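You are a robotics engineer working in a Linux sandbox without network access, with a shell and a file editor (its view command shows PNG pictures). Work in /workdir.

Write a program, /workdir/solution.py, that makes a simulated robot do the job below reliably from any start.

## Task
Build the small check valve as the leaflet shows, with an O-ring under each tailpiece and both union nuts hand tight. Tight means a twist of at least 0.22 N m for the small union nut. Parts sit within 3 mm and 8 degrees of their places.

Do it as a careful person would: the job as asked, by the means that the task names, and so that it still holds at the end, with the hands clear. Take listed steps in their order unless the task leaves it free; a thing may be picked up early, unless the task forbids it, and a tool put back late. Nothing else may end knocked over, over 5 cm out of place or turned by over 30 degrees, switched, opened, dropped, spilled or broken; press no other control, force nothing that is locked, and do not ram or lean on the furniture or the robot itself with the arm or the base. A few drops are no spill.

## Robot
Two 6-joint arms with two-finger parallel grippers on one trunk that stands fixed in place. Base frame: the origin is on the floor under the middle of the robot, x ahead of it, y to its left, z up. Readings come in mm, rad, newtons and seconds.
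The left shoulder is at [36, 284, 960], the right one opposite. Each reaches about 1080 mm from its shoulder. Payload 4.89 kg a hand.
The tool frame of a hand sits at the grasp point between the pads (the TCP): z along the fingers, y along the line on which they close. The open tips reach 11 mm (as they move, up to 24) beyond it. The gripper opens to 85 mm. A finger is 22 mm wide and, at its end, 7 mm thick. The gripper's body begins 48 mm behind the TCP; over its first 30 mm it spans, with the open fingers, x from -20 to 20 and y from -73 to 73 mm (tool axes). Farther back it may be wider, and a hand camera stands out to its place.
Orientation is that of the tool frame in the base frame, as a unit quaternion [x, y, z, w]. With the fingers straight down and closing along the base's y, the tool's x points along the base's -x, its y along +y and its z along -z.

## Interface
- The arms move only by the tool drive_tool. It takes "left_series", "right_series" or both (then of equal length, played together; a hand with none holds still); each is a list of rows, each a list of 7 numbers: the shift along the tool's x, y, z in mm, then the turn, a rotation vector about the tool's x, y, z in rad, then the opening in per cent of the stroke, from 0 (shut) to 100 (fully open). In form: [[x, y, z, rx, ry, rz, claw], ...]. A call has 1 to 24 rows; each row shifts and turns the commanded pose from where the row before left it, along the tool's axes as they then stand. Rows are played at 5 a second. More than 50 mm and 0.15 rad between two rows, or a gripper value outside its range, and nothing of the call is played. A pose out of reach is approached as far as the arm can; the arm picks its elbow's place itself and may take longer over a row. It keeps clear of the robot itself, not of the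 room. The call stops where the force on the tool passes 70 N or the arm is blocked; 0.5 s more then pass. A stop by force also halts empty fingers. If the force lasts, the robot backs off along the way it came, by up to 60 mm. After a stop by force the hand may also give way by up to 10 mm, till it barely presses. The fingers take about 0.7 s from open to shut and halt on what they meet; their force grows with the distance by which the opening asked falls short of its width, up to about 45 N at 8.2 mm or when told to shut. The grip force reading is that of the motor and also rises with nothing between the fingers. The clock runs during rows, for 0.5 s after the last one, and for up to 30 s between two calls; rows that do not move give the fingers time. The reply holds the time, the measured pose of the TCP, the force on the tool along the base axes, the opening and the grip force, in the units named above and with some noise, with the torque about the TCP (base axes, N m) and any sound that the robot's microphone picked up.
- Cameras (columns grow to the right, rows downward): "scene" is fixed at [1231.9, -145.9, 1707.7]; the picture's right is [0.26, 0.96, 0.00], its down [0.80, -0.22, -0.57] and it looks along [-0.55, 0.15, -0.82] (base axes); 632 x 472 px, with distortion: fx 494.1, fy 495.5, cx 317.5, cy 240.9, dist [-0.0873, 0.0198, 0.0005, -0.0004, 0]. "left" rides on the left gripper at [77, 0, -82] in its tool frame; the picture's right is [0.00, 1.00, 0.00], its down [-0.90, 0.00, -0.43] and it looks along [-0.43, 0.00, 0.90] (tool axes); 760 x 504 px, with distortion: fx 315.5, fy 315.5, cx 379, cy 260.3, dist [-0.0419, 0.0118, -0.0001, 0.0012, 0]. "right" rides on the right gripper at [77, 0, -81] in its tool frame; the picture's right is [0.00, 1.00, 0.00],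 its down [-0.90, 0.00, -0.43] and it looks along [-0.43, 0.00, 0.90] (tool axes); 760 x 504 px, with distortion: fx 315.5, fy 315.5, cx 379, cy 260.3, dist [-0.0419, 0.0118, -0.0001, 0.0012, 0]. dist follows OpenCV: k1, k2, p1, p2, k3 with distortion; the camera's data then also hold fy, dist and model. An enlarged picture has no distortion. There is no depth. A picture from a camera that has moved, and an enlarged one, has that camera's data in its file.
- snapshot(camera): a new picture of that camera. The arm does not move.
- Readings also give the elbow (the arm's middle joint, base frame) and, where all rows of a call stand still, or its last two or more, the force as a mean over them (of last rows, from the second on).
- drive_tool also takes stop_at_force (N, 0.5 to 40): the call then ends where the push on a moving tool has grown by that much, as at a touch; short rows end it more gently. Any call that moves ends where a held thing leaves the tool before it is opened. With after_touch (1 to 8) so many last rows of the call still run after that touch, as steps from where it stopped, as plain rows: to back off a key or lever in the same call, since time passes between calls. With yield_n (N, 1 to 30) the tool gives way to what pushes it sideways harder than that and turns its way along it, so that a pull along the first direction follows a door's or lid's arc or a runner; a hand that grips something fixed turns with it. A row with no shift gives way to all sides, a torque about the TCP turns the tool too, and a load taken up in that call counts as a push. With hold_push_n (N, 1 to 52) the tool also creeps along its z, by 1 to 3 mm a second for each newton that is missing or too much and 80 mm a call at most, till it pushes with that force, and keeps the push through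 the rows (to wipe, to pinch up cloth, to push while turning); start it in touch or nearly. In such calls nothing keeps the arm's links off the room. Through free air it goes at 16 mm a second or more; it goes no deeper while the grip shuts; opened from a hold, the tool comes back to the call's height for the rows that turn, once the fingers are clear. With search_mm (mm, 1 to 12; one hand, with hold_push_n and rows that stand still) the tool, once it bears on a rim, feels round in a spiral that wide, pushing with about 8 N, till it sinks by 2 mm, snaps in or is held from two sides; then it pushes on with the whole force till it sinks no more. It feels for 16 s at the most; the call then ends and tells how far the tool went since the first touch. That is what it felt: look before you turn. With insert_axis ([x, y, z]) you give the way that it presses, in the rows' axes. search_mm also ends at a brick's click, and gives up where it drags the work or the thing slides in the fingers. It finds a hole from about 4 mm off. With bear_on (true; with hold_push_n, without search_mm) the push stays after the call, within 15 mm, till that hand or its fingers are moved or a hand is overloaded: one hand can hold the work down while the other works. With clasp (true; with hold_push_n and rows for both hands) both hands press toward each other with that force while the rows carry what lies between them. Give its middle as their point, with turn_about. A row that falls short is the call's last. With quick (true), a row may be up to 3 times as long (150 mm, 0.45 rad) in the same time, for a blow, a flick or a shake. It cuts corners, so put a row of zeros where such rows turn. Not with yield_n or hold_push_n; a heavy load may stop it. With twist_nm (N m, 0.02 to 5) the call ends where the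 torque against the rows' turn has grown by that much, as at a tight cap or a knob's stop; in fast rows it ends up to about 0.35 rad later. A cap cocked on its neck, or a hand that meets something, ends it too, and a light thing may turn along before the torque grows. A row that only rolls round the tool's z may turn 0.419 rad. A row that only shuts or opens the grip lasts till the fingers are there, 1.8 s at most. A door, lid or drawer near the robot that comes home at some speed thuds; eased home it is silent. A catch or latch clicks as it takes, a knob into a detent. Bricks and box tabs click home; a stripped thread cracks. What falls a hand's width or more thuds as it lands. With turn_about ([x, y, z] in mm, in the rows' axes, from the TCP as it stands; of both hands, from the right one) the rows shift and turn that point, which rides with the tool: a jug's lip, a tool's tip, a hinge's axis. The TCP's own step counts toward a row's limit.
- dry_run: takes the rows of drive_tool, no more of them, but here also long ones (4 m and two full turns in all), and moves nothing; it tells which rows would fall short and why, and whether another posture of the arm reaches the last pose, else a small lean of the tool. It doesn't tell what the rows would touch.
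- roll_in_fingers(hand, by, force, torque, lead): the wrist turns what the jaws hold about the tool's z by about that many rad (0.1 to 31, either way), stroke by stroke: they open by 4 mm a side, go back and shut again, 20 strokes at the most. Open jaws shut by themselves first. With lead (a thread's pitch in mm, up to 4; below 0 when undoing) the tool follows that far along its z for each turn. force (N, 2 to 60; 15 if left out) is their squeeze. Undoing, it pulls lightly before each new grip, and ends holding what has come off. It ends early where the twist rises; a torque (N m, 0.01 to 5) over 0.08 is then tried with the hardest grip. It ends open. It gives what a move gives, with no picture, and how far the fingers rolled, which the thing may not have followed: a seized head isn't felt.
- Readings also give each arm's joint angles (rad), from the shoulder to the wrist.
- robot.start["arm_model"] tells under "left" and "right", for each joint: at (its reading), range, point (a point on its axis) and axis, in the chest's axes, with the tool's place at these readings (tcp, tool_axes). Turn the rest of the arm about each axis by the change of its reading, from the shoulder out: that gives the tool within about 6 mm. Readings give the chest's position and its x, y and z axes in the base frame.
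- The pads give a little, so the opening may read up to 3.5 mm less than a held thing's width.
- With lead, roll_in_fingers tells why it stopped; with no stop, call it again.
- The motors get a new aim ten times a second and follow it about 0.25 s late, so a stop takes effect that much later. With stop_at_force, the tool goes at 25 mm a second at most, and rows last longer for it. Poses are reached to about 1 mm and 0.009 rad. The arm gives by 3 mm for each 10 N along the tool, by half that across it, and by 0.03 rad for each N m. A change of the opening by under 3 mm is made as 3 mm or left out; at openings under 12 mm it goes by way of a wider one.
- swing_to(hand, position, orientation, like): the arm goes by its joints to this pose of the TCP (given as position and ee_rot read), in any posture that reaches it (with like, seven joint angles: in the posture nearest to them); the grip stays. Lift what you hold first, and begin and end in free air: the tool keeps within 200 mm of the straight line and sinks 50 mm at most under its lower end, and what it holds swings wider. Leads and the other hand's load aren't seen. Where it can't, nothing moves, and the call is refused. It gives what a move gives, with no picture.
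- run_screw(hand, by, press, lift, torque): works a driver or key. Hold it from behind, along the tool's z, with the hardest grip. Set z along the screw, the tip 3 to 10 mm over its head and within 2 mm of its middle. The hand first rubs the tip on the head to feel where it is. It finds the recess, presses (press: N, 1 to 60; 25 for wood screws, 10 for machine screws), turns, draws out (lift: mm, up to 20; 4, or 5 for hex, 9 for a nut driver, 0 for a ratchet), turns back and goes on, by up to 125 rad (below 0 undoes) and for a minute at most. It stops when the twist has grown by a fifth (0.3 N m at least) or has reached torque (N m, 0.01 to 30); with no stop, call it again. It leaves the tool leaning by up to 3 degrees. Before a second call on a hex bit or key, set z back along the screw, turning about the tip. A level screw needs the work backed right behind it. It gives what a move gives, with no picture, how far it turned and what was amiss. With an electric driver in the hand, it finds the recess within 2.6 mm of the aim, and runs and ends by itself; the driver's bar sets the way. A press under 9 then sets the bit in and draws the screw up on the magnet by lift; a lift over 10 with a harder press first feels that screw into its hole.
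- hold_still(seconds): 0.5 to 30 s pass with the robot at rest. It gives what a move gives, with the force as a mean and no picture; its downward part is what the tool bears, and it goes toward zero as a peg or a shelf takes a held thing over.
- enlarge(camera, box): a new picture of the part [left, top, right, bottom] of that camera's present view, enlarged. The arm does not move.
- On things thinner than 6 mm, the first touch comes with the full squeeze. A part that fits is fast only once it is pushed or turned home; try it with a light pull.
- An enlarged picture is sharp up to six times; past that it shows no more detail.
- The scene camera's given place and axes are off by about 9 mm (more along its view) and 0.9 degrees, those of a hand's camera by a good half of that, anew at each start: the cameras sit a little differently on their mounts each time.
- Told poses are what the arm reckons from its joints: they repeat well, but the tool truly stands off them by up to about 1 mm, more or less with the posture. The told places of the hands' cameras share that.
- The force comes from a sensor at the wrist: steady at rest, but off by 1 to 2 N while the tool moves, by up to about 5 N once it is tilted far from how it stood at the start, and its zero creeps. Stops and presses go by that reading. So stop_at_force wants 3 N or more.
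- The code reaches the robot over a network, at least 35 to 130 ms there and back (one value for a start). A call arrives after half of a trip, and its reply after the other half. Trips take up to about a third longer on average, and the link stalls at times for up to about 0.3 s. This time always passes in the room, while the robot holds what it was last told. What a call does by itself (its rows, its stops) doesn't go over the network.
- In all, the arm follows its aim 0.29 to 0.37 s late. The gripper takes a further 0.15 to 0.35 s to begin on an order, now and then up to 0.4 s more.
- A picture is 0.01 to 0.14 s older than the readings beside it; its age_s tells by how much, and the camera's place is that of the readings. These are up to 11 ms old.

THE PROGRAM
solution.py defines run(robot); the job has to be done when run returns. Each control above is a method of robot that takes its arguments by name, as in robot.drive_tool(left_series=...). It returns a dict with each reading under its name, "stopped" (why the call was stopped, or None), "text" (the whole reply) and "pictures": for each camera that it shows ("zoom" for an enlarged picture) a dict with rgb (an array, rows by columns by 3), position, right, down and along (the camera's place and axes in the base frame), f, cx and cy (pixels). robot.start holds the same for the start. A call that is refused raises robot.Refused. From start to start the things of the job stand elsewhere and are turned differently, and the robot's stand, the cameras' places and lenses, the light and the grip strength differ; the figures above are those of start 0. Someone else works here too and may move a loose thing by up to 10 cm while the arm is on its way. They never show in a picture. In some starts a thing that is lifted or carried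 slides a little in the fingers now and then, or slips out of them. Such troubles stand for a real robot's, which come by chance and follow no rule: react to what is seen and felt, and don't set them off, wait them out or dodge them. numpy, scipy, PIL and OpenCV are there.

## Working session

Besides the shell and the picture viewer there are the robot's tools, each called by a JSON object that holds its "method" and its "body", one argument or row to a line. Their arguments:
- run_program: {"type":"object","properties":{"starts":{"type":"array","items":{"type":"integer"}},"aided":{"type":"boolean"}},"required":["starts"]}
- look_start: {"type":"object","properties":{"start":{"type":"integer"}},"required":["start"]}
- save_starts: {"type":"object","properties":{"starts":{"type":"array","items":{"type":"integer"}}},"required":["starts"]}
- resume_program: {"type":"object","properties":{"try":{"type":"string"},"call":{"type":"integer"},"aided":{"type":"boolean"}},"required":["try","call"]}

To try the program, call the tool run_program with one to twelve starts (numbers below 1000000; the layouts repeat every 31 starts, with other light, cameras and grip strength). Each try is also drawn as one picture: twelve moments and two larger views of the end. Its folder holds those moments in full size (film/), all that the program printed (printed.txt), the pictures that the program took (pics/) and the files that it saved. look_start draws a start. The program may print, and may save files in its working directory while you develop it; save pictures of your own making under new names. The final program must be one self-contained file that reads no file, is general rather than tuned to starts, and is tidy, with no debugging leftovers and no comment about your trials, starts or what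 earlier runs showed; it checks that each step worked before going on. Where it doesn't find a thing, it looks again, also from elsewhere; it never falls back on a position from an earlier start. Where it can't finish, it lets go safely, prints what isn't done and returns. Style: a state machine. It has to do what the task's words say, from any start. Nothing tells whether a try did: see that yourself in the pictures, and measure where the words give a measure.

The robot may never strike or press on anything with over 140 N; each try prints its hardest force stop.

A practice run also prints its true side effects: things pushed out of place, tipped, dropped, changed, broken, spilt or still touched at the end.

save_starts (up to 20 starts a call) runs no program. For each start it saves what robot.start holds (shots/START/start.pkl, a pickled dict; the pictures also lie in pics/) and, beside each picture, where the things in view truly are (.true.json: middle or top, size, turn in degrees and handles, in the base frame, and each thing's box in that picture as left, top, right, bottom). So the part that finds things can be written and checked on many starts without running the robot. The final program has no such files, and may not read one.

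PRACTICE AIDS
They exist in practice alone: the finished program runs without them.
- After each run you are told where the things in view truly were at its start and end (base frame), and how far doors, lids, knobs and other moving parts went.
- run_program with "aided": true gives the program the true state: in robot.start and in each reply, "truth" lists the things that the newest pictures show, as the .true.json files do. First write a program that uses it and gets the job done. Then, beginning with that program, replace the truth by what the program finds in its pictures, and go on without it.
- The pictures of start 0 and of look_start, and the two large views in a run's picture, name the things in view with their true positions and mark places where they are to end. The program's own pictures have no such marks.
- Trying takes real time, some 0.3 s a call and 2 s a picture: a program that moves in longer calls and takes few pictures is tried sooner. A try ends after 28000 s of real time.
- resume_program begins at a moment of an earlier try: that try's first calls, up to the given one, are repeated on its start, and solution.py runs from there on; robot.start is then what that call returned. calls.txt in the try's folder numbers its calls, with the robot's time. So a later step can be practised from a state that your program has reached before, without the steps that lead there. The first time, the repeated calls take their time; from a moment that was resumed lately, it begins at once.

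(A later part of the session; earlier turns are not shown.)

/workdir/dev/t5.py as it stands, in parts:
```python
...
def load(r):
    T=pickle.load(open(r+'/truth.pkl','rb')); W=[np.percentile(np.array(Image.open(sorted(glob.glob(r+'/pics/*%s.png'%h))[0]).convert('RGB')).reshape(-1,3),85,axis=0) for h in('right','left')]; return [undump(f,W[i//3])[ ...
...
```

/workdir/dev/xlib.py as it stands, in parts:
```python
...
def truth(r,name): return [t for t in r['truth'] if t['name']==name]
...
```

```bash
cd /workdir && cat dev/p5_survey.py dev/xlib.py dev/e19.py dev/lib.py dev/t5.py dev/t7.py
```

```text
# ---------------------------------------------------------------- the survey: finding everything in wide pictures

WOOD = (0.7, 0.0, -0.7)


def refine_board(board, views):
    """Draws the outline of the mat, and then the far edges of the board too, onto those of the pictures."""
    def rectangle(half, height):
        corners = np.c_[half * ((1, 1), (-1, 1), (-1, -1), (1, -1), (1, 1)), np.full(5, height)]
        sides = list(itertools.pairwise(corners))
        return (np.concatenate([np.linspace(a, b, 32)[1:-1] for a, b in sides]),
                np.repeat([unit(b - a) for a, b in sides], 30, 0))

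    def moved(x):
        return Pose(board.p + x[:3], rot(UP * x[3] / 200) @ board.R)

    mat, plywood = (*rectangle(MAT_HALF, MAT_THICKNESS), BLACK), (*rectangle(BOARD_HALF, 0), WOOD)
    for reach, outlines in ((16, [mat]), (8, [mat]), (5, [mat, plywood]), (3, [mat, plywood]), (2, [mat, plywood])):
        slopes, misses = [], []
        for view, (points, ways, tint) in itertools.product(views, outlines):
            far = ((points - board.local(view.camera.p)) * np.cross(ways, UP)).sum(1) > 0
            used = view.shows(board.at(points)) & (far | (tint == BLACK))
            if used.any():
                pixels = view.project(board.at(points[used]))
                normals = unit(view.project(board.at((points + ways)[used])) - pixels)[:, ::-1] * (-1, 1)
                misses.append(view.nearest_edges(pixels, normals, reach, tint)[0])
                shifts = [view.project(moved(x).at(points[used])) - pixels for x in np.eye(4)]
                swell = np.tile([tint == BLACK, tint == WOOD], (len(pixels), 1))
                slopes.append(np.c_[(np.array(shifts) * normals).sum(2).T, swell])
        slopes, misses = np.concatenate(slopes), np.concatenate(misses)
        board = moved(least_squares(lambda x: slopes @ x - misses, np.zeros(6), loss="cauchy", f_scale=reach / 4).x)
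    return board


class Sheet:
    """A picture laid flat on a level grid over the work place. Places are in the board's frame."""
    CELL, LEVEL, TILE = 1.5, 10.0, 40
    LOW, COUNT = vec(-450, -270), (640, 440)

    def __init__(self, view, board):
        points = board.at(self.places(np.dstack(np.meshgrid(*map(np.arange, self.COUNT))), self.LEVEL))
        self.eye = board.local(view.camera.p)
        shown = cv2.erode(view.shows(points[2::4, 2::4]).astype(np.float32), np.ones((3, 3)))
        self.shown = cv2.resize(shown, self.COUNT)
        self.image = view.colours(view.project(points))
        self.slopes = (cv2.Sobel(self.image, -1, 1, 0) + 1j * cv2.Sobel(self.image, -1, 0, 1)) / 8
        self._maps = {}

    @classmethod
    def places(cls, cells, heights):
        return np.concatenate([cls.LOW + cls.CELL * cells, np.broadcast_to(heights, cells.shape[:-1])[..., None]], -1)

    def cells(self, points):
        """Where the points show on the sheet, as column + j * row."""
        flat = self.eye + (points - self.eye) * (self.LEVEL - self.eye[2]) / (points[..., 2:] - self.eye[2])
        return (flat[..., :2] - self.LOW) @ (1, 1j) / self.CELL

    def edges(self, tint):
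        """Edge directions as complex numbers, as long as the edge is clear; doubled angles without a tint."""
        if tint not in self._maps:
            ways = -self.slopes @ tint if tint else (self.slopes ** 2).sum(2)
            ways *= self.shown / (abs(ways) + (6 if tint else 16))
            real, imaginary = (cv2.GaussianBlur(part.astype(np.float32), (0, 0), 0.6) for part in (ways.real, ways.imag))
            self._maps[tint] = (real + 1j * imaginary).astype(np.complex64)
        return self._maps[tint]

    def raised(self, image, height, back=False):
        """An image on this sheet as it lies on the grid at another height, or the other way round."""
        origin, step = self.cells(self.places(vec((0, 0), (1, 1)), height))
        scale, origin = (step - origin).real, origin * image.shape[1] / self.COUNT[0]
        flags = cv2.INTER_LINEAR | (0 if back else cv2.WARP_INVERSE_MAP)
        return cv2.warpAffine(image, vec((scale, 0, origin.real), (0, scale, origin.imag)), image.shape[1::-1], flags=flags)

    def coloured(self, colour):
        if colour not in self._maps:
            self._maps[colour] = has_colour(self.image, colour) * self.shown
        return self._maps[colour]

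    def agreement(self, shape, pose, steps):
        """Whether the part shows, and how well edges and colour agree with it, for a square of shifts by whole cells."""
        def gather(image, spots):
            columns, rows = (np.clip(np.round(each).astype(int) - steps // 2, 0, count - steps)
                             for each, count in zip((spots.real, spots.imag), self.COUNT))
            return sliding_window_view(image, (steps, steps))[rows, columns]

        points, ways, outs = shape.sketch(pose.local(self.eye))
        cells, along, inside = self.cells(pose.at([points, points + 0.1 * ways, points - 1.5 * unit(outs)]))
        shown = gather(self.shown, cells[::5]).mean(0)
        if not shown.any():
            return np.zeros((3, steps, steps))
        normals = 1j * (along - cells) / abs(along - cells)
        normals = normals * np.sign((normals.conj() * (cells - inside)).real) if shape.tint else normals ** 2
        edges = np.einsum("i,ijk", normals.conj().astype(np.complex64), gather(self.edges(shape.tint), cells)).real
        return shown, edges / len(points), gather(self.coloured(shape.colour), inside[::3]).mean(0)


def relief(groups):
    """Points of the edges on which both hands' sheets agree, and agree better than elsewhere on their sight lines."""
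    sheets, heights, volume = sum(groups, []), np.arange(-12, 135, 3.0), []
    layers = {sheet: np.dstack([sheet.edges(BLACK).real, sheet.edges(BLACK).imag, sheet.shown]) for sheet in sheets}
    for height in heights:
        left, right = (sum(sheet.raised(layers[sheet], height) for sheet in group) for group in groups)
        pairs = left * right
        agreement = (pairs[..., 0] + pairs[..., 1]) / np.maximum(pairs[..., 2], 3)
        volume.append(cv2.GaussianBlur(agreement, (0, 0), 2)[::2, ::2] - height / 3000)
    votes = np.zeros_like(volume)
    for sheet in sheets:
        best = np.max([sheet.raised(layer, height, back=True) for layer, height in zip(volume, heights)], 0)
        votes += [layer > 0.93 * sheet.raised(best, height) for layer, height in zip(volume, heights)]
    levels, rows, columns = np.nonzero((votes >= len(sheets) - 1) & (np.array(volume) > 0.08))
    return Sheet.places(2 * np.c_[columns, rows], heights[levels])


def leaning(angle, count):
    return [np.cos(angle) * UP + np.sin(angle) * heading(2 * np.pi * k / count) for k in range(count)]


class Survey:
    """Wide pictures of the work place from both hands, and the search for parts in them."""

    def __init__(self, bench, groups):
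        boards = [refine_board(bench.board, group) for group in groups]
        self.bench, bench.board = bench, boards[0].toward(boards[1], 0.5)
        sheets = [[Sheet(view, board) for view in group] for group, board in zip(groups, boards)]
        self.sheets, self.relief = sum(sheets, []), relief(sheets)
        self.relief = self.relief[(abs(self.relief[:, :2] - (30, 50)) < (420, 250)).all(1)]
        self.rise = bench.board.p[2] + self.relief[:, 2] - bench.floor(bench.board.at(self.relief), 4)

    def merit(self, shape, pose, steps):
        """Moves the pose (board's frame) by up to half that many cells to where it suits best. Gives (merit, pose)."""
        shown, edges, colour = np.sum([sheet.agreement(shape, pose, steps) for sheet in self.sheets], 0)
        merits = (edges / np.maximum(shown, 2.5) + 0.15) * np.sqrt(colour / np.maximum(shown, 2.5))
        row, column = np.unravel_index(merits.argmax(), merits.shape)
        return merits.max(), pose.shifted(Sheet.CELL * vec(column - steps // 2, row - steps // 2, 0))

    def tiles(self, shape):
        """Middles of the squares in which this part may lie, by its colour or by edges above the floor."""
        if shape.colour in ("purple", "orange"):
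            votes = sum(sheet.raised(sheet.coloured(shape.colour), 15) for sheet in self.sheets)
            spots = Sheet.places(np.argwhere(votes > 1.9)[:, ::-1], 0)
        else:
            spots = self.relief[self.rise > min(shape.height - 8, 5)]
        size = Sheet.TILE * Sheet.CELL
        squares, counts = np.unique(np.concatenate([(spots[:, :2] + shift) // size for shift in (-8, 8)]), axis=0,
                                    return_counts=True)
        middles = np.c_[(squares + 0.5) * size, 0 * counts][counts > 3]
        return middles[(abs(middles[:, :2] - (30, 50)) < (430, 260)).all(1)]

    def candidates(self, shape, axes, count=6):
        """The best places, well apart, for the part resting with one of these axes: (merit, pose)."""
        board, found, best = self.bench.board, [], []
        for middle in self.tiles(shape):
            inside, near = (self.bench.floor(board.at(middle), margin) >= board.p[2] for margin in (-45, 45))
            floors = {-BOARD_THICKNESS: not inside, 0.5: near, STAND_HEIGHT: near and shape.height < STAND_HEIGHT}
            for axis, floor in itertools.product(axes, filter(floors.get, floors)):
                on_edge = 0.1 < abs(axis[2]) < 0.99
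                if not on_edge or (near and floor < 0):
                    foot = middle + UP * (floor + shape.resting_height(axis)) - axis * shape.height / 2
                    found.append(self.merit(shape, on_axis(foot, axis), Sheet.TILE))
        found = [self.merit(shape, self.merit(shape, pose, 12)[1], 4) for _, pose in sorted(found, key=first)[-40:]]
        for merit, pose in sorted(found, key=first, reverse=True):
            if all(norm((board * pose).at(shape.middle) - other.at(shape.middle)) > 18 for _, other in best):
                best.append((merit, board * pose))
        return best[:count]

import pickle, time, os
from PIL import Image
np.set_printoptions(precision=2, suppress=True, linewidth=170)
MODEL=None
def truth(r,name): return [t for t in r['truth'] if t['name']==name]
def say(a,tag=''):
    print(tag,a.side,'t',a.readings['t'],'p',a.pose.p,'F',a.force,'M',a.moment,'w',a.width,'g',a.squeeze)
def overlay(view,*pairs):
    im=(255*(view.rgb/255.)**.75).astype('uint8')
    for shape,pose in pairs:
        for u in view.outline(shape,pose,60)[1]: cv2.circle(im,tuple(int(x) for x in np.round(u*16)),16,(0,255,0),-1,cv2.LINE_AA,4)
    return im
_n=[0]
def dump(name,view,*pairs):
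    _n[0]+=1; Image.fromarray(overlay(view,*pairs)).save('v%03d_%s.jpg'%(_n[0],name),quality=90)
    pickle.dump(dict(rgb=view.rgb,white=WHITE_LEVEL*view.rgb.mean((0,1))/view.image.mean((0,1)),tool=(view.tool.p,view.tool.R),camera=(view.camera.p,view.camera.R),width=view.width,focal=view.focal,centre=view.centre,dist=view.dist,poses=[(p.p,p.R) for s,p in pairs]),open('v%03d_%s.pkl'%(_n[0],name),'wb'))
def undump(path,white=None):
    d=pickle.load(open(path,'rb')); tool=Pose(*d['tool'])
    v=View(dict(rgb=d['rgb'],f=d['focal'][0],fy=d['focal'][1],cx=d['centre'][0],cy=d['centre'][1],dist=d['dist']),tool,tool.inverse()*Pose(*d['camera']),d['width'],d.get('white',white if white is not None else np.full(3,np.percentile(d['rgb'],90))))
    return v,[Pose(*p) for p in d['poses']]
def tile(ims,cols,w,path='/tmp/a.png'):
    h=int(w*ims[0].shape[0]/ims[0].shape[1]); out=np.zeros((h*((len(ims)+cols-1)//cols),w*cols,3),'uint8')
    for i,m in enumerate(ims): out[i//cols*h:(i//cols+1)*h,i%cols*w:(i%cols+1)*w]=cv2.resize(m,(w,h),interpolation=cv2.INTER_AREA)
    Image.fromarray(out).save(path)
def tilt(p): return np.degrees(p.z[:2])
def calibrate(arm,rings):
    mid=np.mean([r.p for r in rings],0); seen=[]
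    poses=[tool_down(mid+UP*h-(.476*(h+82)-76.6)*heading(y),y) for y,h in ((0,240),(1.4,135),(0,70),(-1.4,135))]+[arm.aiming(mid,s,d,vec(-1,0,0)) for s,d in(((-.15,0,-1),240),((.75,0,-.65),260))]
    for pose in poses:
        q=arm.chain.reach(pose)
        if q is None: print('skip'); continue
        arm.swing([arm.q,q]); arm.rest(1); v=arm.look(mid,72)
        for i,r in enumerate(rings):
            s,p=locate(O_RING,v,r,14,(-21,-14,-7,0,7,14,21),firmness=(.003,1e3))
            if s>.6: seen.append((v,i,p))
            else: print('ring lost',s)
    def res(x):
        mount=CAMERA_MOUNT*Pose(x[:3],rot(x[3:6]/200)); out=[x[:6]*.01]
        for v,i,p in seen:
            a=v.camera.local(p.p); b=(v.tool*mount).local(x[6+3*i:9+3*i]); d=b-a; u=unit(a)
            out.append(d-.6*u*(d@u))
        return np.concatenate(out)
    s=least_squares(res,np.r_[np.zeros(6),rings[0].p,rings[1].p]); x=s.x
    print(arm.side,'calib',x[:3],np.degrees(x[3:6]/200),x[6:],'rms',np.sqrt(np.mean(s.fun[6:]**2)),len(seen))
    arm.mount=CAMERA_MOUNT*Pose(x[:3],rot(x[3:6]/200))
    return [on_axis(x[6:9],UP),on_axis(x[9:12],UP)]
def setup(robot,state=None):
    rd=dict(robot.start); S=pickle.load(open(state,'rb')) if state else dict(model=rd['arm_model'],lens={h:rd['pictures'][h] for h in('left','right')},truth0=rd.get('truth'))
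    arms=[Arm(robot,h,rd,S['model'][h]) for h in('left','right')]
    for a in arms:
        a.lens=S['lens'][a.side]
        if a.side in S: a.mount=Pose(*S[a.side][0]); a.opening=S[a.side][1]
    return arms[0],arms[1],S
def save(S,*arms,name='state.pkl'):
    for a in arms: S[a.side]=((a.mount.p,a.mount.R),a.opening)
    pickle.dump(S,open(name,'wb'))
def goto(arm,pose):
    q=arm.chain.reach(pose); assert q is not None,('unreachable',pose.p,pose.z); arm.swing([arm.q,q])
def tr(S,name): return [vec(*t['centre']) for t in S['truth0'] if t['name']==name]

def loadview(path,mount=CAMERA_MOUNT,width=85):
    import json
    d=json.load(open(path.replace('.png','.json'))); d['rgb']=np.array(Image.open(path).convert('RGB'))
    C=Pose(vec(*d['position']),Rotation.from_matrix(np.column_stack([d[k] for k in('right','down','along')])).as_matrix())
    return View(d,C*CAMERA_MOUNT.inverse(),mount,width)

def see(R,shape,guess,name,yaw=0.,d=235):
    mid=guess.at(shape.middle); vs=[]
    for sight in ((.45,.45,-.8),(.45,-.45,-.8)):
        s=rot(UP*yaw)@vec(*sight); pose=R.aiming(mid,s,d,-unit(s*(1,1,0)))
        if R.chain.reach(pose) is None: continue
        goto(R,pose); R.rest(1); vs.append(R.look(mid,shape.size/2+10))
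    ps=[locate(shape,v,guess,5,(-3,0,3))[1] for v in vs]; c=triangulate([v.camera.p for v in vs],[p.at(shape.middle) for p in ps]); print('   singles',[p.at(shape.middle)-c for p in ps]); p=ps[0].shifted(c-ps[0].at(shape.middle)); s,p=fit(shape,vs,p)
    print(name,'share %.2f'%s,len(vs),p.at(shape.middle),tilt(p),'guess',mid)
    for v in vs: dump(name,v,(shape,p))
    return p
def inhand(R,shape,held,name):
    p=R.pose*held; v=R.look(p.at(shape.middle),shape.size/2+5); s,p=locate(shape,v,p,4); dump('hand_'+name,v,(shape,p)); h=v.tool.inverse()*p
    print(' in hand',name,'share %.2f'%s,h.at(shape.middle),np.degrees(h.z[:2]),'expected',held.at(shape.middle),np.degrees(held.z[:2]),'w',R.width,'g',R.squeeze); return h
def pick(R,shape,p,tipz,w,close,yaw,name,lean=0.,vision=True):
    z=rot(axes_from(-p.z,-heading(yaw))[:,1]*lean)@-p.z
    g=Pose(p.at(tipz*UP)-z*fingertip(w),axes_from(z,-heading(yaw)))
    goto(R,g.shifted(-z*50)); R.grip(min(85,w+14)); R.move(g.shifted(-z*25),exact=True); R.move(g,speed=50,exact=True)
    R.grip(close); say(R,' gripped'); held=R.pose.inverse()*p
    R.move(g.shifted(UP*50),speed=60)
    h=inhand(R,shape,held,name)
    return h if vision else Pose(held.p*(1,0,1),held.R)
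def over(R,held,target,yaw):
    t=Pose(target.p,axes_from(target.z,heading(yaw))); h=Pose(held.p,axes_from(held.z,vec(-1,0,0)))
    return t*h.inverse()

INLET=[(15.67,-.65),(16.05,0),(19.83,0),(20.27,-.6)]; OUTLET=[(10.5,0),(16.05,0),(19.83,0),(20.27,-.6)]
def peek(R,top,name,yaw=0.,shapes=(),sight=(0,0,-1),d=175,radius=30):
    for dy in (0,1.57,-1.57,2.3,-2.3,3.14):
        t=R.aiming(top,rot(UP*yaw)@vec(*sight),d,-heading(yaw+dy))
        if R.chain.reach(t) is not None: break
    goto(R,t); R.move(t,exact=True); R.rest(1); v=R.look(top,radius); dump(name,v); return v
def tell(R,rest=True):
    if rest: R.rest(1)
    T=R.readings.get('truth',[]); b=[t for t in T if t['name']=='clear valve body']
    if b: print('   ',' '.join('%s%s t%d y%d'%(t['name'].split()[-1][:4],[int(x) for x in t['centre']],t['tilt'],t['yaw']) for t in T if 'centre' in t and norm(vec(*t['centre'][:2])-b[0]['centre'][:2])<25 and t['name'].split()[-1] in('body','tailpiece','nut','o-ring')))
def mouth(R,top,circles,yaw,n=3,span=(2.5,2.5,2.5),gap=45,back=30):
    vs=[]
    for y in yaw+vec(-1.2,1.2,0)[3-n:]:
        t=tool_down(top+UP*(gap+20)+back*heading(y),y); goto(R,t); R.rest(1); vs.append(R.look(top,26)); dump('mouth',vs[-1])
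    m,c=find_circles(vs,circles,top,span); print(' mouth %.2f'%m,c,[find_circles([v],circles,c,(1.5,1.5,0))[1][:2]-c[:2] for v in vs]); return c

class Count:
    verbose=True; known=('left joints allow','right joints allow','t:','left_','right_','chest','truth')
    def __init__(s,r): s.r=r; s.n=0; s.start=r.start; s.Refused=r.Refused
    def __getattr__(s,k):
        f=getattr(s.r,k)
        def g(**kw):
            s.n+=1; r=f(**kw)
            if r.get('stopped'): print('   !! call',s.n,'t',r.get('t'),r['stopped'][:90],[l for l in r['text'].split('\n') if 'heard' in l],r.get('heard'))
            elif k=='drive_tool' and s.verbose:
                t=r['text']; extra=[l for l in t.split('\n') if not any(l.startswith(w) for w in s.known)]
                if extra: print('   ?? call',s.n,' | '.join(extra)[:400])
            return r
        return g
def note(R): print('   text:',R.readings['text'].split('chest axes')[1][60:].strip()[:500])
def calib(B,arm,rings):
    mid=np.mean([r.p for r in rings],0); seen=[]; s=np.sign(arm.chain.base[1])
    views=[(0,25,330),(-s*1.4,25,235),(0,49,260),(0,-8,250),(s*1.4,25,235),(0,26,168)]
    for k,(az,sl,d) in enumerate(views):
        pose=arm.aiming(mid,az,sl*DEG,d); q=arm.chain.reach(pose)
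        if q is None: print('skip',k); continue
        B.travel(arm,pose,q); arm.rest(1); v=arm.look(mid,72); dump('cal',v)
        for i,r in enumerate(rings):
            sh,p=locate(O_RING,v,r,14,(-21,-14,-7,0,7,14,21),firmness=(.003,1e3))
            if sh>.6: seen.append((v,i,p))
            else: print('ring lost',sh)
    def res(x):
        mount=CAMERA_MOUNT*Pose(x[:3],rot(x[3:6]/200)); out=[x[:6]*.01]
        for v,i,p in seen:
            a=v.camera.local(p.p); b=(v.tool*mount).local(x[6+3*i:9+3*i]); d=b-a; u=unit(a)
            out.append(d-.6*u*(d@u))
        return np.concatenate(out)
    s=least_squares(res,np.r_[np.zeros(6),rings[0].p,rings[1].p]); x=s.x
    print(arm.side,'calib',x[:3],np.degrees(x[3:6]/200),x[6:],'rms %.2f'%np.sqrt(np.mean(s.fun[6:]**2)),len(seen))
    arm.mount=CAMERA_MOUNT*Pose(x[:3],rot(x[3:6]/200))
def run(robot):
    robot=Count(robot); L,R,S=setup(robot)
    m,board=find_board([a.look() for a in (L,R)]); B=Bench(board,(L,R)); rings=[on_axis(board.at((-235,y,9)),UP) for y in(-40,45)]
    B.clutter=B.clutter[norm((B.clutter-board.at((-235,0,0)))[:,:2])>110]; truth={}
    for a,o in ((R,L),(L,R)):
        B.park(o); calib(B,a,rings); s=np.sign(a.chain.base[1])
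        for x in (-170,30,230):
            az=B.viewpoint(a,board.at((x,50,0)),round_about(-s*np.pi/2),18*DEG,340); v=a.look(); dump('survey',v)
            pass
            for t in a.readings['truth']:
                if 'centre' in t: truth[t['name'],tuple(np.round(vec(*t['centre'])/4))]=t
    pickle.dump(dict(truth=list(truth.values()),board=(board.p,board.R)),open('truth.pkl','wb'))
import glob as _g
for _f in sorted(_g.glob('/workdir/dev/p[0-9]_*.py'))+['/workdir/dev/xlib.py']: exec(compile(open(_f).read(),_f,'exec'))
exec(open('/workdir/dev/lib.py').read())
import glob
RUNS=sorted(glob.glob('/workdir/runs/03[01]_start*'))
def load(r):
    T=pickle.load(open(r+'/truth.pkl','rb')); W=[np.percentile(np.array(Image.open(sorted(glob.glob(r+'/pics/*%s.png'%h))[0]).convert('RGB')).reshape(-1,3),85,axis=0) for h in('right','left')]; return [undump(f,W[i//3])[0] for i,f in enumerate(sorted(glob.glob(r+'/v*survey.pkl')))],Pose(*T['board']),T['truth']
if __name__=='__main__':
  ims=[]
  for r in RUNS:
    vs,b,T=load(r); t=time.time(); b2=refine_board(b,vs); t1=time.time(); print(r[-7:],b.p,b2.p,np.degrees(rotvec(b2.R)[2]).round(2))
    if len(ims)<4:
      sh=[Sheet(v,b2) for v in vs]; t2=time.time(); P=relief([sh[:3],sh[3:]]); print(t1-t,t2-t1,time.time()-t2,len(P))
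      h=np.full((220,320),-99.); c=((P[:,:2]-Sheet.LOW)/3).round().astype(int); np.maximum.at(h,(c[:,1],c[:,0]),P[:,2])
      im=cv2.applyColorMap(np.clip((h+12)*2,0,255).astype('uint8'),cv2.COLORMAP_TURBO)[...,::-1]*(h>-99)[...,None]
      ims.append(im[::-1])
  tile(ims,2,640)
exec(open('/workdir/dev/t5.py').read().split("if __name__")[0])
import sys
NAMES={'clear valve body':BODY,'grey ball cage':CAGE,'orange check ball':BALL,'thick seat seal':SEAL,'white seat carrier':CARRIER,'thin o-ring':O_RING,'small tailpiece':TAILPIECE,'small union nut':NUT}
for r in RUNS[int(sys.argv[1]):int(sys.argv[2])]:
    vs,b,T=load(r); B=Bench(b,()); t=time.time(); S=Survey(B,[vs[:3],vs[3:]]); print(r[-7:],'%.1f'%(time.time()-t))
    for name,sh in NAMES.items():
        t=time.time(); axes=[UP]+(leaning(22*DEG,8) if sh in(CARRIER,TAILPIECE,NUT) else leaning(np.pi/2,24)[:12] if sh in(BODY,CAGE) else [])
        out=''
        for m,f in S.candidates(sh,axes,4):
            c=f.at(sh.middle); d=min((norm(vec(*x['centre'])-c),x['name']) for x in T)
            out+=' | %.2f %s'%(m,'OK%.1f t%d'%(d[0],np.degrees(angle_between(f.z,UP))) if d[1]==name and d[0]<9 else d[1][-5:]+'%d'%d[0])
        print('  %-5s %.1fs'%(name[-5:],time.time()-t),out)
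```

```bash
cd /workdir && cat dev/e14.py; echo -------; cat dev/e17.py; echo ------; cat dev/e18.py; echo -----; cat dev/e13.py | head -60
```

```text
def side(point,yaw,pitch,up): return Pose(point,axes_from(heading(yaw)*np.cos(pitch)-UP*np.sin(pitch),UP*up))
def run(robot):
    robot=Count(robot); L,R,S=setup(robot,'/workdir/runs/021_start4/nut_on.pkl'); A=L; H=R; top=S['top']; h=Pose(*S['h'])
    def mark(name): A.rest(1); S['top']=top; print('== mark',name,robot.n+276); save(S,L,R,name=name+'.pkl')
    def st(tag): print(tag,'t',A.readings['t'],'z %.1f'%((A.pose*h).p-top)[2],'q6 %.2f'%A.q[5],A.force,A.moment,A.width,'H',H.force,H.moment); tell(A,False)
    def roll(X,by,rate=.4,**o):
        n=int(abs(by)/rate)+1; X.aim=Pose(X.aim.p,X.aim.R@rot(UP*by)); s=X.play([[0,0,0,0,0,by/n]]*n,**o)
        if o: X.aim=X.pose
        return s
    for k in range(3):
        if k:
            z=A.pose.p[2]; A.grip(60); A.move(Pose(vec(*top[:2],z),axes_from(-UP,A.pose.R[:,0]))); roll(A,A.q[5]-2.8); A.grip(0)
        A.play(np.zeros((3,6)),hold_push_n=20); roll(A,A.q[5]+2.8,hold_push_n=20); st('stroke'); A.play([[0,0,-4,0,0,0]]*2); A.aim=A.pose; st('eased')
    z=A.pose.p[2]; A.grip(60); A.move(tool_down(vec(*top[:2],z),-2.)); A.move(tool_down(vec(*top[:2],z),-.5),exact=True); A.grip(0); st('regrip'); mark('rundown')
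    body=A.pose.inverse()*on_axis(top-104.5*UP,UP)
    A.move(A.pose.shifted(UP*60),speed=50); st('lifted')
    station=on_axis(vec(620,40,1010-52),UP); goto(A,over(A,body,station,-.5)); b=A.pose*body
    g=side(b.at(52*UP),40*DEG,0,-1); g=g.shifted(-g.z*6)
    H.grip(75); goto(H,g.shifted(-g.z*70)); dump('h',H.look(g.p,80)); H.move(g,speed=50,exact=True); H.grip(0); say(H); st('held'); dump('h',H.look(g.p,80))
    hb=H.pose.inverse()*b; S['hb']=(hb.p,hb.R); mark('held'); top=b.at(104.5*UP)
    for k in range(3):
        z=A.pose.p[2]; A.grip(60); A.move(Pose(vec(*top[:2],z),axes_from(-UP,A.pose.R[:,0]))); roll(A,A.q[5]-2.8); A.grip(0); st('gripped')
        for j in range(10):
            stop=A.play([[0,0,.1*3/2/np.pi,0,0,.1]]*5,twist_nm=.3); st('  turn')
            if stop or A.moment[2]>.3: break
        A.aim=A.pose
        if stop or A.moment[2]>.3: break
    A.rest(5); st('rest'); A.grip(60); st('open'); dump('h',H.look(g.p,80)); mark('tight')
-------
def run(robot):
    robot=Count(robot); L,R,S=setup(robot,'/workdir/runs/019_start4/seal.pkl'); A=L; top=S['top']; Y=-.5; sp=(2,2,0)
    def mark(name): A.rest(1); S['top']=top; print('== mark',name,robot.n+133); save(S,L,R,name=name+'.pkl')
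    at=lambda z,h,y=Y:over(A,h,on_axis(top+z*UP,UP),y)
    def up(): A.move(A.pose.shifted(UP*(980-A.pose.p[2])))
    def st(tag): print(tag,'tip',A.pose.at(fingertip(A.width)*UP)-top,A.force,A.moment,A.width,[(t['name'][-4:],t['centre'][2]) for t in A.readings['truth'] if 'centre' in t and norm(vec(*t['centre'][:2])-top[:2])<10])
    def press(w,z0,z1,tag,fs=(5,15,30,45)):
        A.grip(w); goto(A,tool_down(top+UP*(50+max(z0,0)),Y)); A.move(tool_down(top+UP*(fingertip(w)+z0),Y),exact=True)
        A.follow([tool_down(top+UP*(fingertip(w)+z1),Y)],speed=8,stop_at_force=4); st(tag+' touch')
        for f in fs: A.play(np.zeros((8,6)),hold_push_n=f); st(tag+' push %d'%f)
        A.play([[0,0,-10,0,0,0]]*6); A.aim=A.pose; up()
    top=mouth(A,top,INLET,Y,2,sp)
    press(0,3,-30,'seal')
    p=see(A,CARRIER,on_axis(tr(S,'white seat carrier')[0]-13.5*UP,UP),'carrier',Y); up()
    h=pick(A,CARRIER,p,16,30.5,0,-.5,'carrier'); up()
    top=mouth(A,top,INLET,Y,n=2,span=sp)
    goto(A,at(20,h)); h=inhand(A,CARRIER,h,'carrier'); A.move(at(3,h),exact=True)
    A.follow([at(-14,h)],speed=6,stop_at_force=4); say(A,'carrier in'); print((A.pose*h).p-top)
    A.grip(40); up(); press(0,4,-3,'carrier'); mark('carrier')
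    c=vec(*S['rings'][0]); g=tool_down(c+UP*(fingertip(6)+.3)+vec(16.2,0,0),-1.57)
    A.grip(14); goto(A,g.shifted(UP*30)); A.move(g.shifted(UP*15),exact=True); A.move(g,speed=50,exact=True); A.grip(0); say(A,'ring')
    h=A.pose.inverse()*on_axis(c,UP); A.move(g.shifted(UP*40),speed=50); h=inhand(A,O_RING,h,'ring'); up()
    top=mouth(A,top,INLET,Y,n=2,span=sp)
    goto(A,at(20,h)); h=inhand(A,O_RING,h,'ring'); A.move(at(3,h),exact=True)
    A.follow([at(-3,h)],speed=3,stop_at_force=3); say(A,'ring in'); print((A.pose*h).p-top)
    A.grip(14); up(); peek(A,top,'ring_in',Y); up(); mark('ring_laid')
    press(28,6,-3,'ring'); peek(A,top,'ring_in',Y); up(); mark('ring')
    p=see(A,TAILPIECE,on_axis(tr(S,'small tailpiece')[0]-13.5*UP,UP),'tail',Y); up()
    h=pick(A,TAILPIECE,p,10,34,0,-.5,'tail'); up()
    top=mouth(A,top,INLET,Y,n=2,span=sp)
    goto(A,at(20,h)); h=inhand(A,TAILPIECE,h,'tail'); A.move(at(4,h),exact=True)
    A.follow([at(-4,h)],speed=3,stop_at_force=4); say(A,'tail in'); print((A.pose*h).p-top)
    A.grip(44); up(); mark('tail_laid'); press(23,32,24,'tail'); mark('tail')
------
def run(robot):
    robot=Count(robot); L,R,S=setup(robot,'/workdir/runs/026_start4/tight.pkl'); A=L; H=R; hb=Pose(*S['hb']); Y=-.5; sp=(2,2,0)
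    def mark(name): A.rest(1); S['top']=top; print('== mark',name,robot.n+338); save(S,L,R,name=name+'.pkl')
    at=lambda z,h,y=Y:over(A,h,on_axis(top+z*UP,UP),y)
    def up(z=1010): A.move(A.pose.shifted(UP*(z-A.pose.p[2])))
    def st(tag): print(tag,'tip',A.pose.at(fingertip(A.width)*UP)-top,A.force,A.moment,A.width,[(t['name'][-4:],t['centre'][2]) for t in A.readings['truth'] if 'centre' in t and norm(vec(*t['centre'][:2])-top[:2])<10])
    def roll(X,by,rate=.4,**o):
        n=int(abs(by)/rate)+1; X.aim=Pose(X.aim.p,X.aim.R@rot(UP*by)); s=X.play([[0,0,0,0,0,by/n]]*n,**o)
        if o: X.aim=X.pose
        return s
    def press(w,z0,z1,tag,fs=(5,15,30,45)):
        A.grip(w); goto(A,tool_down(top+UP*(50+max(z0,0)),Y)); A.move(tool_down(top+UP*(fingertip(w)+z0),Y),exact=True)
        A.follow([tool_down(top+UP*(fingertip(w)+z1),Y)],speed=8,stop_at_force=4); st(tag+' touch')
        for f in fs: A.play(np.zeros((8,6)),hold_push_n=f); st(tag+' push %d'%f)
        A.play([[0,0,-10,0,0,0]]*6); A.aim=A.pose; up()
    A.grip(70); A.move(A.pose.shifted(UP*60)); goto(A,tool_down(vec(620,200,1150),-.5))
    print(H.q); roll(H,-2.95,rate=.2); print(H.q); say(H); tell(H); b=H.pose*hb; dump('h',H.look(b.at(52*UP),80))
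    g=Pose(b.at((34-fingertip(48))*UP),axes_from(b.z,H.pose.z)); print(A.chain.reach(g))
    if A.chain.reach(g) is None: g=Pose(g.p,axes_from(b.z,-H.pose.z)); print('other',A.chain.reach(g))
    A.grip(66); goto(A,g.shifted(-g.z*70)); dump('a',A.look(g.p,80)); A.move(g,speed=50,exact=True); A.grip(0); say(A); say(H); H.grip(80); say(A); tell(A)
    ab=A.pose.inverse()*b; H.move(H.pose.shifted(-H.pose.z*90)); roll(H,2.95); goto(H,tool_down(vec(480,-300,1050),0))
    h=Pose(ab.p,ab.R@np.diag([1,-1,-1.])); top=vec(717,50,771.4+131)
    goto(A,at(40,h)); tell(A); A.move(at(8,h),exact=True); A.follow([at(-8,h)],speed=6,stop_at_force=4); say(A,'down'); print((A.pose*h).p); top=(A.pose*h).p
    A.grip(66); up(); tell(A); mark('flipped'); top[2]=902.4
    top=mouth(A,top,OUTLET,Y,n=2,span=sp); print(find_circles([undump('v00%d_mouth.pkl'%k)[0] for k in(3,4)],OUTLET,top,(1,1,2)))
    c=vec(*S['rings'][1]); g=tool_down(c+UP*(fingertip(6)+.3)+vec(16.2,0,0),-1.57)
    A.grip(14); goto(A,g.shifted(UP*200)); A.move(g.shifted(UP*15),exact=True); A.move(g,speed=50,exact=True); A.grip(0); say(A,'ring')
    h=A.pose.inverse()*on_axis(c,UP); A.move(g.shifted(UP*40),speed=50); h=inhand(A,O_RING,h,'ring'); up()
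    goto(A,at(20,h)); h=inhand(A,O_RING,h,'ring'); A.move(at(3,h),exact=True)
    A.follow([at(0,h)],speed=3,stop_at_force=3); say(A,'ring in'); print((A.pose*h).p-top)
    A.grip(14); up(); peek(A,top,'ring_in',Y); up(); mark('ring_laid')
    press(28,6,-3,'ring',(5,10,15,20,30,45)); peek(A,top,'ring_in',Y); up(); mark('ring')
-----
def run(robot):
    robot=Count(robot); L,R,S=setup(robot,'/workdir/runs/019_start4/tail.pkl'); A=L; Y=-.5; top=vec(714.97,61.78,876)
    def mark(name): A.rest(1); S['top']=top; print('== mark',name,robot.n+249); save(S,L,R,name=name+'.pkl')
    at=lambda z,h,y=Y:over(A,h,on_axis(top+z*UP,UP),y)
    def up(): A.move(A.pose.shifted(UP*(980-A.pose.p[2])))
    p=on_axis(vec(802.8,103.8,770),UP); goto(A,tool_down(vec(803,104,980),-2.6)); tell(A)
    h=pick(A,NUT,p,5,51,0,-2.6,'nut'); up(); tell(A)
    goto(A,at(45,h)); h=inhand(A,NUT,h,'nut'); A.move(at(30,h),exact=True); S['h']=(h.p,h.R); tell(A); mark('nut_over')
    for z in (20,10,7,4,2,0,-2,-4,-6,-9,-12):
        st=A.follow([at(z,h)],speed=4,stop_at_force=3); print(z,(A.pose*h).p-top,A.force); tell(A,False)
        if st or A.force[2]>2: break
    dump('a',A.look(top,40)); mark('nut_on')
    r=robot.roll_in_fingers(hand='left',by=6.0,lead=3.0,torque=.3,force=20); A.readings.update(r); A.aim=A.pose; note(A); say(A); print((A.pose*h).p-top); tell(A)
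    dump('a',A.look(top,40))
```

```bash
cd /workdir && ls runs | tail -30; ls runs/031_start* | head -30; ls shots 2>/dev/null | head -30; python3 - <<'E'
import pickle,glob
T=pickle.load(open(sorted(glob.glob('/workdir/runs/031_start*/truth.pkl'))[0],'rb'))
for t in T['truth']: print({k:v for k,v in t.items() if k not in('box',)})
E
```

```text
008_start0
009_start0
010_start4
011_start4
012_start4
013_start4
014_start4
015_start4
016_start4
017_start4
018_start4
019_start4
020_start4
021_start4
022_start4
023_start4
024_start4
025_start4
026_start4
027_start4
028_start4
029_start4
030_start0
030_start10
031_start32
031_start34
031_start36
031_start38
031_start39
031_start43
runs/031_start32:
calls.txt
film
film.png
pics
printed.txt
solution.py
truth.pkl
v001_cal.jpg
v001_cal.pkl
v002_cal.jpg
v002_cal.pkl
v003_cal.jpg
v003_cal.pkl
v004_cal.jpg
v004_cal.pkl
v005_cal.jpg
v005_cal.pkl
v006_cal.jpg
v006_cal.pkl
v007_survey.jpg
v007_survey.pkl
v008_survey.jpg
v008_survey.pkl
v009_survey.jpg
v009_survey.pkl
v010_cal.jpg
v010_cal.pkl
v011_cal.jpg
v011_cal.pkl
0
1
10
11
12
13
14
15
3
4
5
6
7
8
9
{'name': 'clear valve body', 'centre': [770.0, 147.0, 784.0], 'size': [49.0, 49.0, 104.0], 'yaw': 174.0, 'tilt': 90, 'foot_top_z': [750.0, 819.0]}
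{'name': 'grey ball cage', 'centre': [825.0, -27.0, 795.0], 'size': [28.0, 28.0, 50.0], 'yaw': 35.0, 'tilt': 0, 'foot_top_z': [770.0, 820.0]}
{'name': 'orange check ball', 'centre': [749.0, -19.0, 783.0], 'size': [23.0, 23.0, 23.0], 'yaw': 69.0, 'tilt': 0, 'foot_top_z': [771.0, 794.0]}
{'name': 'thick seat seal', 'centre': [845.0, -110.0, 781.0], 'size': [28.0, 28.0, 5.0], 'yaw': 0.0, 'tilt': 0, 'foot_top_z': [779.0, 784.0]}
{'name': 'small tailpiece', 'centre': [711.0, -147.0, 784.0], 'size': [40.0, 40.0, 27.0], 'yaw': 51.0, 'tilt': 4, 'foot_top_z': [769.0, 800.0]}
{'name': 'small tailpiece', 'centre': [599.0, -82.0, 783.0], 'size': [40.0, 40.0, 27.0], 'yaw': -73.0, 'tilt': 0, 'foot_top_z': [770.0, 797.0]}
{'name': 'white seat carrier', 'centre': [696.0, -29.0, 785.0], 'size': [31.0, 31.0, 27.0], 'yaw': 76.0, 'tilt': 0, 'foot_top_z': [771.0, 798.0]}
{'name': 'thin o-ring', 'centre': [515.0, -15.0, 780.0], 'size': [39.0, 38.0, 3.0], 'yaw': 0.0, 'tilt': 0, 'foot_top_z': [779.0, 782.0]}
{'name': 'small union nut', 'centre': [905.0, -8.0, 782.0], 'size': [52.0, 52.0, 24.0], 'yaw': 109.0, 'tilt': 0, 'foot_top_z': [770.0, 794.0]}
{'name': 'thin o-ring', 'centre': [515.0, -100.0, 780.0], 'size': [39.0, 38.0, 3.0], 'yaw': 0.0, 'tilt': 0, 'foot_top_z': [779.0, 782.0]}
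{'name': 'small union nut', 'centre': [1031.0, -145.0, 779.0], 'size': [52.0, 52.0, 24.0], 'yaw': 141.0, 'tilt': 16, 'foot_top_z': [759.0, 798.0]}
{'name': 'plywood valve board', 'centre': [750.0, -60.0, 769.0], 'size': [560.0, 190.0, 19.0], 'yaw': 0.0, 'tilt': 0, 'foot_top_z': [760.0, 779.0]}
{'name': 'outlet tailpiece', 'centre': [673.0, 141.0, 791.0], 'size': [49.0, 49.0, 32.0], 'yaw': -114.0, 'tilt': 90, 'foot_top_z': [766.0, 815.0]}
{'name': 'outlet union nut', 'centre': [656.0, 149.0, 791.0], 'size': [61.0, 61.0, 29.0], 'yaw': 66.0, 'tilt': 90, 'foot_top_z': [760.0, 821.0]}
{'name': 'clear check valve', 'centre': [600.0, 174.0, 791.0], 'size': [61.0, 61.0, 192.0], 'yaw': 66.0, 'tilt': 90, 'foot_top_z': [760.0, 821.0]}
{'name': 'inlet union nut', 'centre': [545.0, 198.0, 791.0], 'size': [61.0, 61.0, 29.0], 'yaw': -114.0, 'tilt': 90, 'foot_top_z': [760.0, 821.0]}
{'name': 'blue parts tray', 'centre': [975.0, 115.0, 770.0], 'size': [170.0, 120.0, 20.0], 'yaw': 2.0, 'tilt': 0, 'foot_top_z': [760.0, 780.0]}
{'name': 'grey tailpiece', 'centre': [1240.0, 110.0, 820.0], 'size': [49.0, 49.0, 32.0], 'yaw': -180.0, 'tilt': 180, 'foot_top_z': [804.0, 836.0]}
{'name': 'grey union nut', 'centre': [1240.0, 110.0, 801.0], 'size': [61.0, 61.0, 29.0], 'yaw': 0.0, 'tilt': 0, 'foot_top_z': [787.0, 816.0]}
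{'name': 'wooden dowel', 'centre': [1025.0, 225.0, 764.0], 'size': [200.0, 8.0, 8.0], 'yaw': 6.0, 'tilt': 0, 'foot_top_z': [760.0, 768.0]}
{'name': 'inlet tailpiece', 'centre': [528.0, 206.0, 791.0], 'size': [49.0, 49.0, 32.0], 'yaw': 66.0, 'tilt': 90, 'foot_top_z': [766.0, 815.0]}
{'name': 'red desk sign', 'centre': [829.0, 296.0, 807.0], 'size': [50.0, 21.0, 93.0], 'yaw': -16.0, 'tilt': 0, 'foot_top_z': [760.0, 853.0]}
{'name': 'desk sign back leaf', 'centre': [835.0, 315.0, 807.0], 'moves': 'turns', 'axis': [0.96, -0.27, 0.0], 'pivot': [832.0, 306.0, 840.0], 'now': 0.0, 'shut_open': [-20.0, 0.0]}
```

View /workdir/start0/pics/000_scene.png

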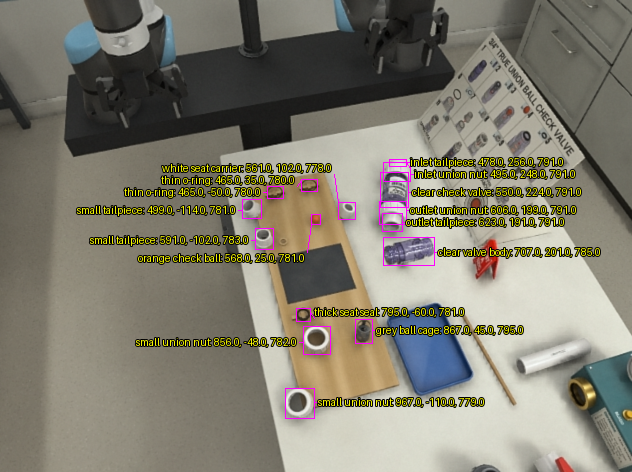

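```bash
cd /workdir && python3 - <<'E'
import json,glob,numpy as np
short={'clear valve body':'body','grey ball cage':'cage','orange check ball':'ball','white seat carrier':'carr','small tailpiece':'tail','small union nut':'nut'}
for s in sorted(int(x.split('/')[-1]) for x in glob.glob('shots/*')):
    T={}
    for f in glob.glob(f'shots/{s}/pics/*.true.json'):
        d=json.load(open(f)); d=d if isinstance(d,list) else d.get('things',d)
        for t in d:
            if 'centre' in t: T[t['name'],tuple(t['centre'])]=t
    b=[t for t in T.values() if 'board' in t['name']][0]['centre']
    print(s,'board',b[:2],' '.join('%s(%d,%d,%d t%d)'%(short[t['name']],t['centre'][0]-b[0],t['centre'][1]-b[1],t['centre'][2],t['tilt']) for t in sorted(T.values(),key=lambda t:t['name']) if t['name'] in short))
E
cat runs/031_start32/calls.txt | head -50
```

```text
1 0.1 s snapshot
2 0.2 s snapshot
3 6.2 s drive_tool
4 8.2 s drive_tool
5 9.1 s drive_tool
6 9.2 s enlarge
7 13.2 s drive_tool
8 14.1 s drive_tool
9 14.2 s enlarge
10 18.4 s drive_tool
11 19.4 s drive_tool
12 19.5 s enlarge
13 23.7 s drive_tool
14 24.6 s drive_tool
15 24.7 s enlarge
16 28.9 s drive_tool
17 29.9 s drive_tool
18 29.9 s enlarge
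19 33.9 s drive_tool
20 34.8 s drive_tool
21 34.9 s enlarge
22 39.0 s drive_tool
23 39.9 s drive_tool
24 40.0 s snapshot
25 42.4 s drive_tool
26 43.3 s drive_tool
27 43.4 s snapshot
28 45.8 s drive_tool
29 46.7 s drive_tool
30 46.8 s snapshot
31 52.5 s drive_tool
32 58.0 s drive_tool
33 59.0 s drive_tool
34 59.1 s enlarge
35 63.0 s drive_tool
36 63.9 s drive_tool
37 64.0 s enlarge
38 68.2 s drive_tool
39 69.2 s drive_tool
40 69.2 s enlarge
41 73.2 s drive_tool
42 74.1 s drive_tool
43 74.2 s enlarge
44 78.5 s drive_tool
45 79.5 s drive_tool
46 79.5 s enlarge
47 83.5 s drive_tool
48 84.4 s drive_tool
49 84.5 s enlarge
50 88.8 s drive_toolTraceback (most recent call last):
  File "<stdin>", line 9, in <module>
IndexError: list index out of range
```

```bash
cd /workdir && find shots/0 | head; ls pics 2>/dev/null | head -5; find . -name '*.true.json' | head -3
```

```text
shots/0
shots/0/start.pkl
shots/0/pics
shots/0/pics/000_scene.png
shots/0/pics/000_left.json
shots/0/pics/000_left.png
shots/0/pics/000_scene.json
shots/0/pics/000_scene.true.json
shots/0/pics/000_right.true.json
shots/0/pics/000_right.png
./shots/3/pics/000_scene.true.json
./shots/3/pics/000_right.true.json
./shots/3/pics/000_left.true.json
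```

```bash
cd /workdir && head -c 400 shots/0/pics/000_scene.true.json; cat > dev/layouts.py <<'E'
import json,glob,numpy as np
def layout(s):
    T={}
    for f in glob.glob(f'/workdir/shots/{s}/pics/*.true.json'):
        d=json.load(open(f)); d=d if isinstance(d,list) else d.get('things',d)
        for t in d:
            if 'centre' in t or 'middle' in t: t['centre']=t.get('centre',t.get('middle')); T[t['name'],tuple(t['centre'])]=t
    return list(T.values())
if __name__=='__main__':
  short={'clear valve body':'body','grey ball cage':'cage','orange check ball':'ball','white seat carrier':'carr','small tailpiece':'tail','small union nut':'nut'}
  for s in sorted(int(x.split('/')[-1]) for x in glob.glob('/workdir/shots/*')):
    T=layout(s); b=[t for t in T if 'board' in t['name']]
    if not b: print(s,[t['name'] for t in T]); continue
    b=b[0]['centre']
    print(s,'board',b[:2],' '.join('%s(%d,%d,%d t%d)'%(short[t['name']],t['centre'][0]-b[0],t['centre'][1]-b[1],t['centre'][2],t['tilt']) for t in sorted(T,key=lambda t:t['name']) if t['name'] in short))
E
python3 dev/layouts.py | cut -c1-300
```

```text
{"time_s": 0.0, "things": [{"name": "clear valve body", "centre": [707.0, 201.0, 785.0], "size": [49.0, 49.0, 104.0], "yaw": 179.0, "tilt": 90, "foot_top_z": [750.0, 819.0], "box": [383, 237, 434, 265]}, {"name": "grey ball cage", "centre": [867.0, 45.0, 795.0], "size": [28.0, 28.0, 50.0], "yaw": 73.0, "tilt": 0, "foot_top_z": [770.0, 820.0], "box": [355, 319, 372, 343]}, {"name": "orange check ba0 ['clear valve body', 'grey ball cage', 'orange check ball', 'thick seat seal', 'small tailpiece', 'small tailpiece', 'white seat carrier', 'thin o-ring', 'small union nut', 'thin o-ring', 'small union nut', 'clear check valve', 'inlet union nut', 'inlet tailpiece', 'outlet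 union nut', 'outlet tail
1 ['clear valve body', 'grey ball cage', 'orange check ball', 'thick seat seal', 'small tailpiece', 'small tailpiece', 'white seat carrier', 'thin o-ring', 'small union nut', 'thin o-ring', 'small union nut', 'inlet union nut', 'inlet tailpiece', 'clear check valve', 'outlet union nut', 'outlet tail
3 ['clear valve body', 'grey ball cage', 'orange check ball', 'thick seat seal', 'small tailpiece', 'small tailpiece', 'white seat carrier', 'thin o-ring', 'small union nut', 'thin o-ring', 'small union nut', 'clear check valve', 'inlet union nut', 'inlet tailpiece', 'outlet union nut', 'outlet tail
4 ['clear valve body', 'grey ball cage', 'orange check ball', 'thick seat seal', 'small tailpiece', 'small tailpiece', 'white seat carrier', 'thin o-ring', 'small union nut', 'thin o-ring', 'small union nut', 'red desk sign', 'desk sign back leaf', 'outlet tailpiece', 'outlet union nut', 'valve leaf
5 ['clear valve body', 'grey ball cage', 'orange check ball', 'thick seat seal', 'small tailpiece', 'small tailpiece', 'white seat carrier', 'thin o-ring', 'small union nut', 'thin o-ring', 'small union nut', 'inlet tailpiece', 'inlet union nut', 'valve leaflet', 'clear check valve', 'outlet union n
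6 ['clear valve body', 'grey ball cage', 'orange check ball', 'thick seat seal', 'small tailpiece', 'small tailpiece', 'white seat carrier', 'thin o-ring', 'small union nut', 'thin o-ring', 'small union nut', 'clear check valve', 'outlet union nut', 'outlet tailpiece', 'inlet union nut', 'inlet tail
7 ['clear valve body', 'grey ball cage', 'orange check ball', 'thick seat seal', 'small tailpiece', 'small tailpiece', 'white seat carrier', 'thin o-ring', 'small union nut', 'thin o-ring', 'small union nut', 'red desk sign', 'outlet tailpiece', 'outlet union nut', 'desk sign back leaf', 'clear chec
8 board [700.0, -110.0] body(-10,211,784 t90) cage(50,-27,796 t0) ball(-56,-51,783 t0) tail(-165,106,780 t22) tail(-167,-1,783 t0) nut(156,57,782 t0) nut(249,-17,782 t0) carr(-3,-3,785 t0)
9 ['clear valve body', 'grey ball cage', 'orange check ball', 'thick seat seal', 'small tailpiece', 'small tailpiece', 'white seat carrier', 'thin o-ring', 'small union nut', 'thin o-ring', 'small union nut', 'valve leaflet', 'outlet union nut', 'outlet tailpiece', 'clear check valve', 'red desk sig
10 ['clear valve body', 'grey ball cage', 'orange check ball', 'thick seat seal', 'small tailpiece', 'small tailpiece', 'white seat carrier', 'thin o-ring', 'small union nut', 'thin o-ring', 'small union nut', 'inlet union nut', 'inlet tailpiece', 'clear check valve', 'outlet union nut', 'outlet tai
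11 ['clear valve body', 'grey ball cage', 'orange check ball', 'thick seat seal', 'small tailpiece', 'small tailpiece', 'white seat carrier', 'thin o-ring', 'small union nut', 'thin o-ring', 'small union nut', 'clear check valve', 'inlet union nut', 'inlet tailpiece', 'outlet union nut', 'outlet tai
12 ['clear valve body', 'grey ball cage', 'orange check ball', 'thick seat seal', 'small tailpiece', 'small tailpiece', 'white seat carrier', 'thin o-ring', 'small union nut', 'thin o-ring', 'small union nut', 'valve leaflet', 'inlet tailpiece', 'inlet union nut', 'clear check valve', 'outlet union 
13 ['clear valve body', 'grey ball cage', 'orange check ball', 'thick seat seal', 'small tailpiece', 'small tailpiece', 'white seat carrier', 'thin o-ring', 'small union nut', 'thin o-ring', 'small union nut', 'outlet union nut', 'outlet tailpiece', 'clear check valve', 'inlet union nut', 'inlet tai
14 ['clear valve body', 'grey ball cage', 'orange check ball', 'thick seat seal', 'small tailpiece', 'small tailpiece', 'white seat carrier', 'thin o-ring', 'small union nut', 'thin o-ring', 'small union nut', 'valve leaflet', 'inlet union nut', 'inlet tailpiece', 'clear check valve', 'outlet union 
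15 ['clear valve body', 'grey ball cage', 'orange check ball', 'thick seat seal', 'small tailpiece', 'small tailpiece', 'white seat carrier', 'thin o-ring', 'small union nut', 'thin o-ring', 'small union nut', 'clear check valve', 'outlet union nut', 'inlet union nut', 'outlet tailpiece', 'inlet tai
```

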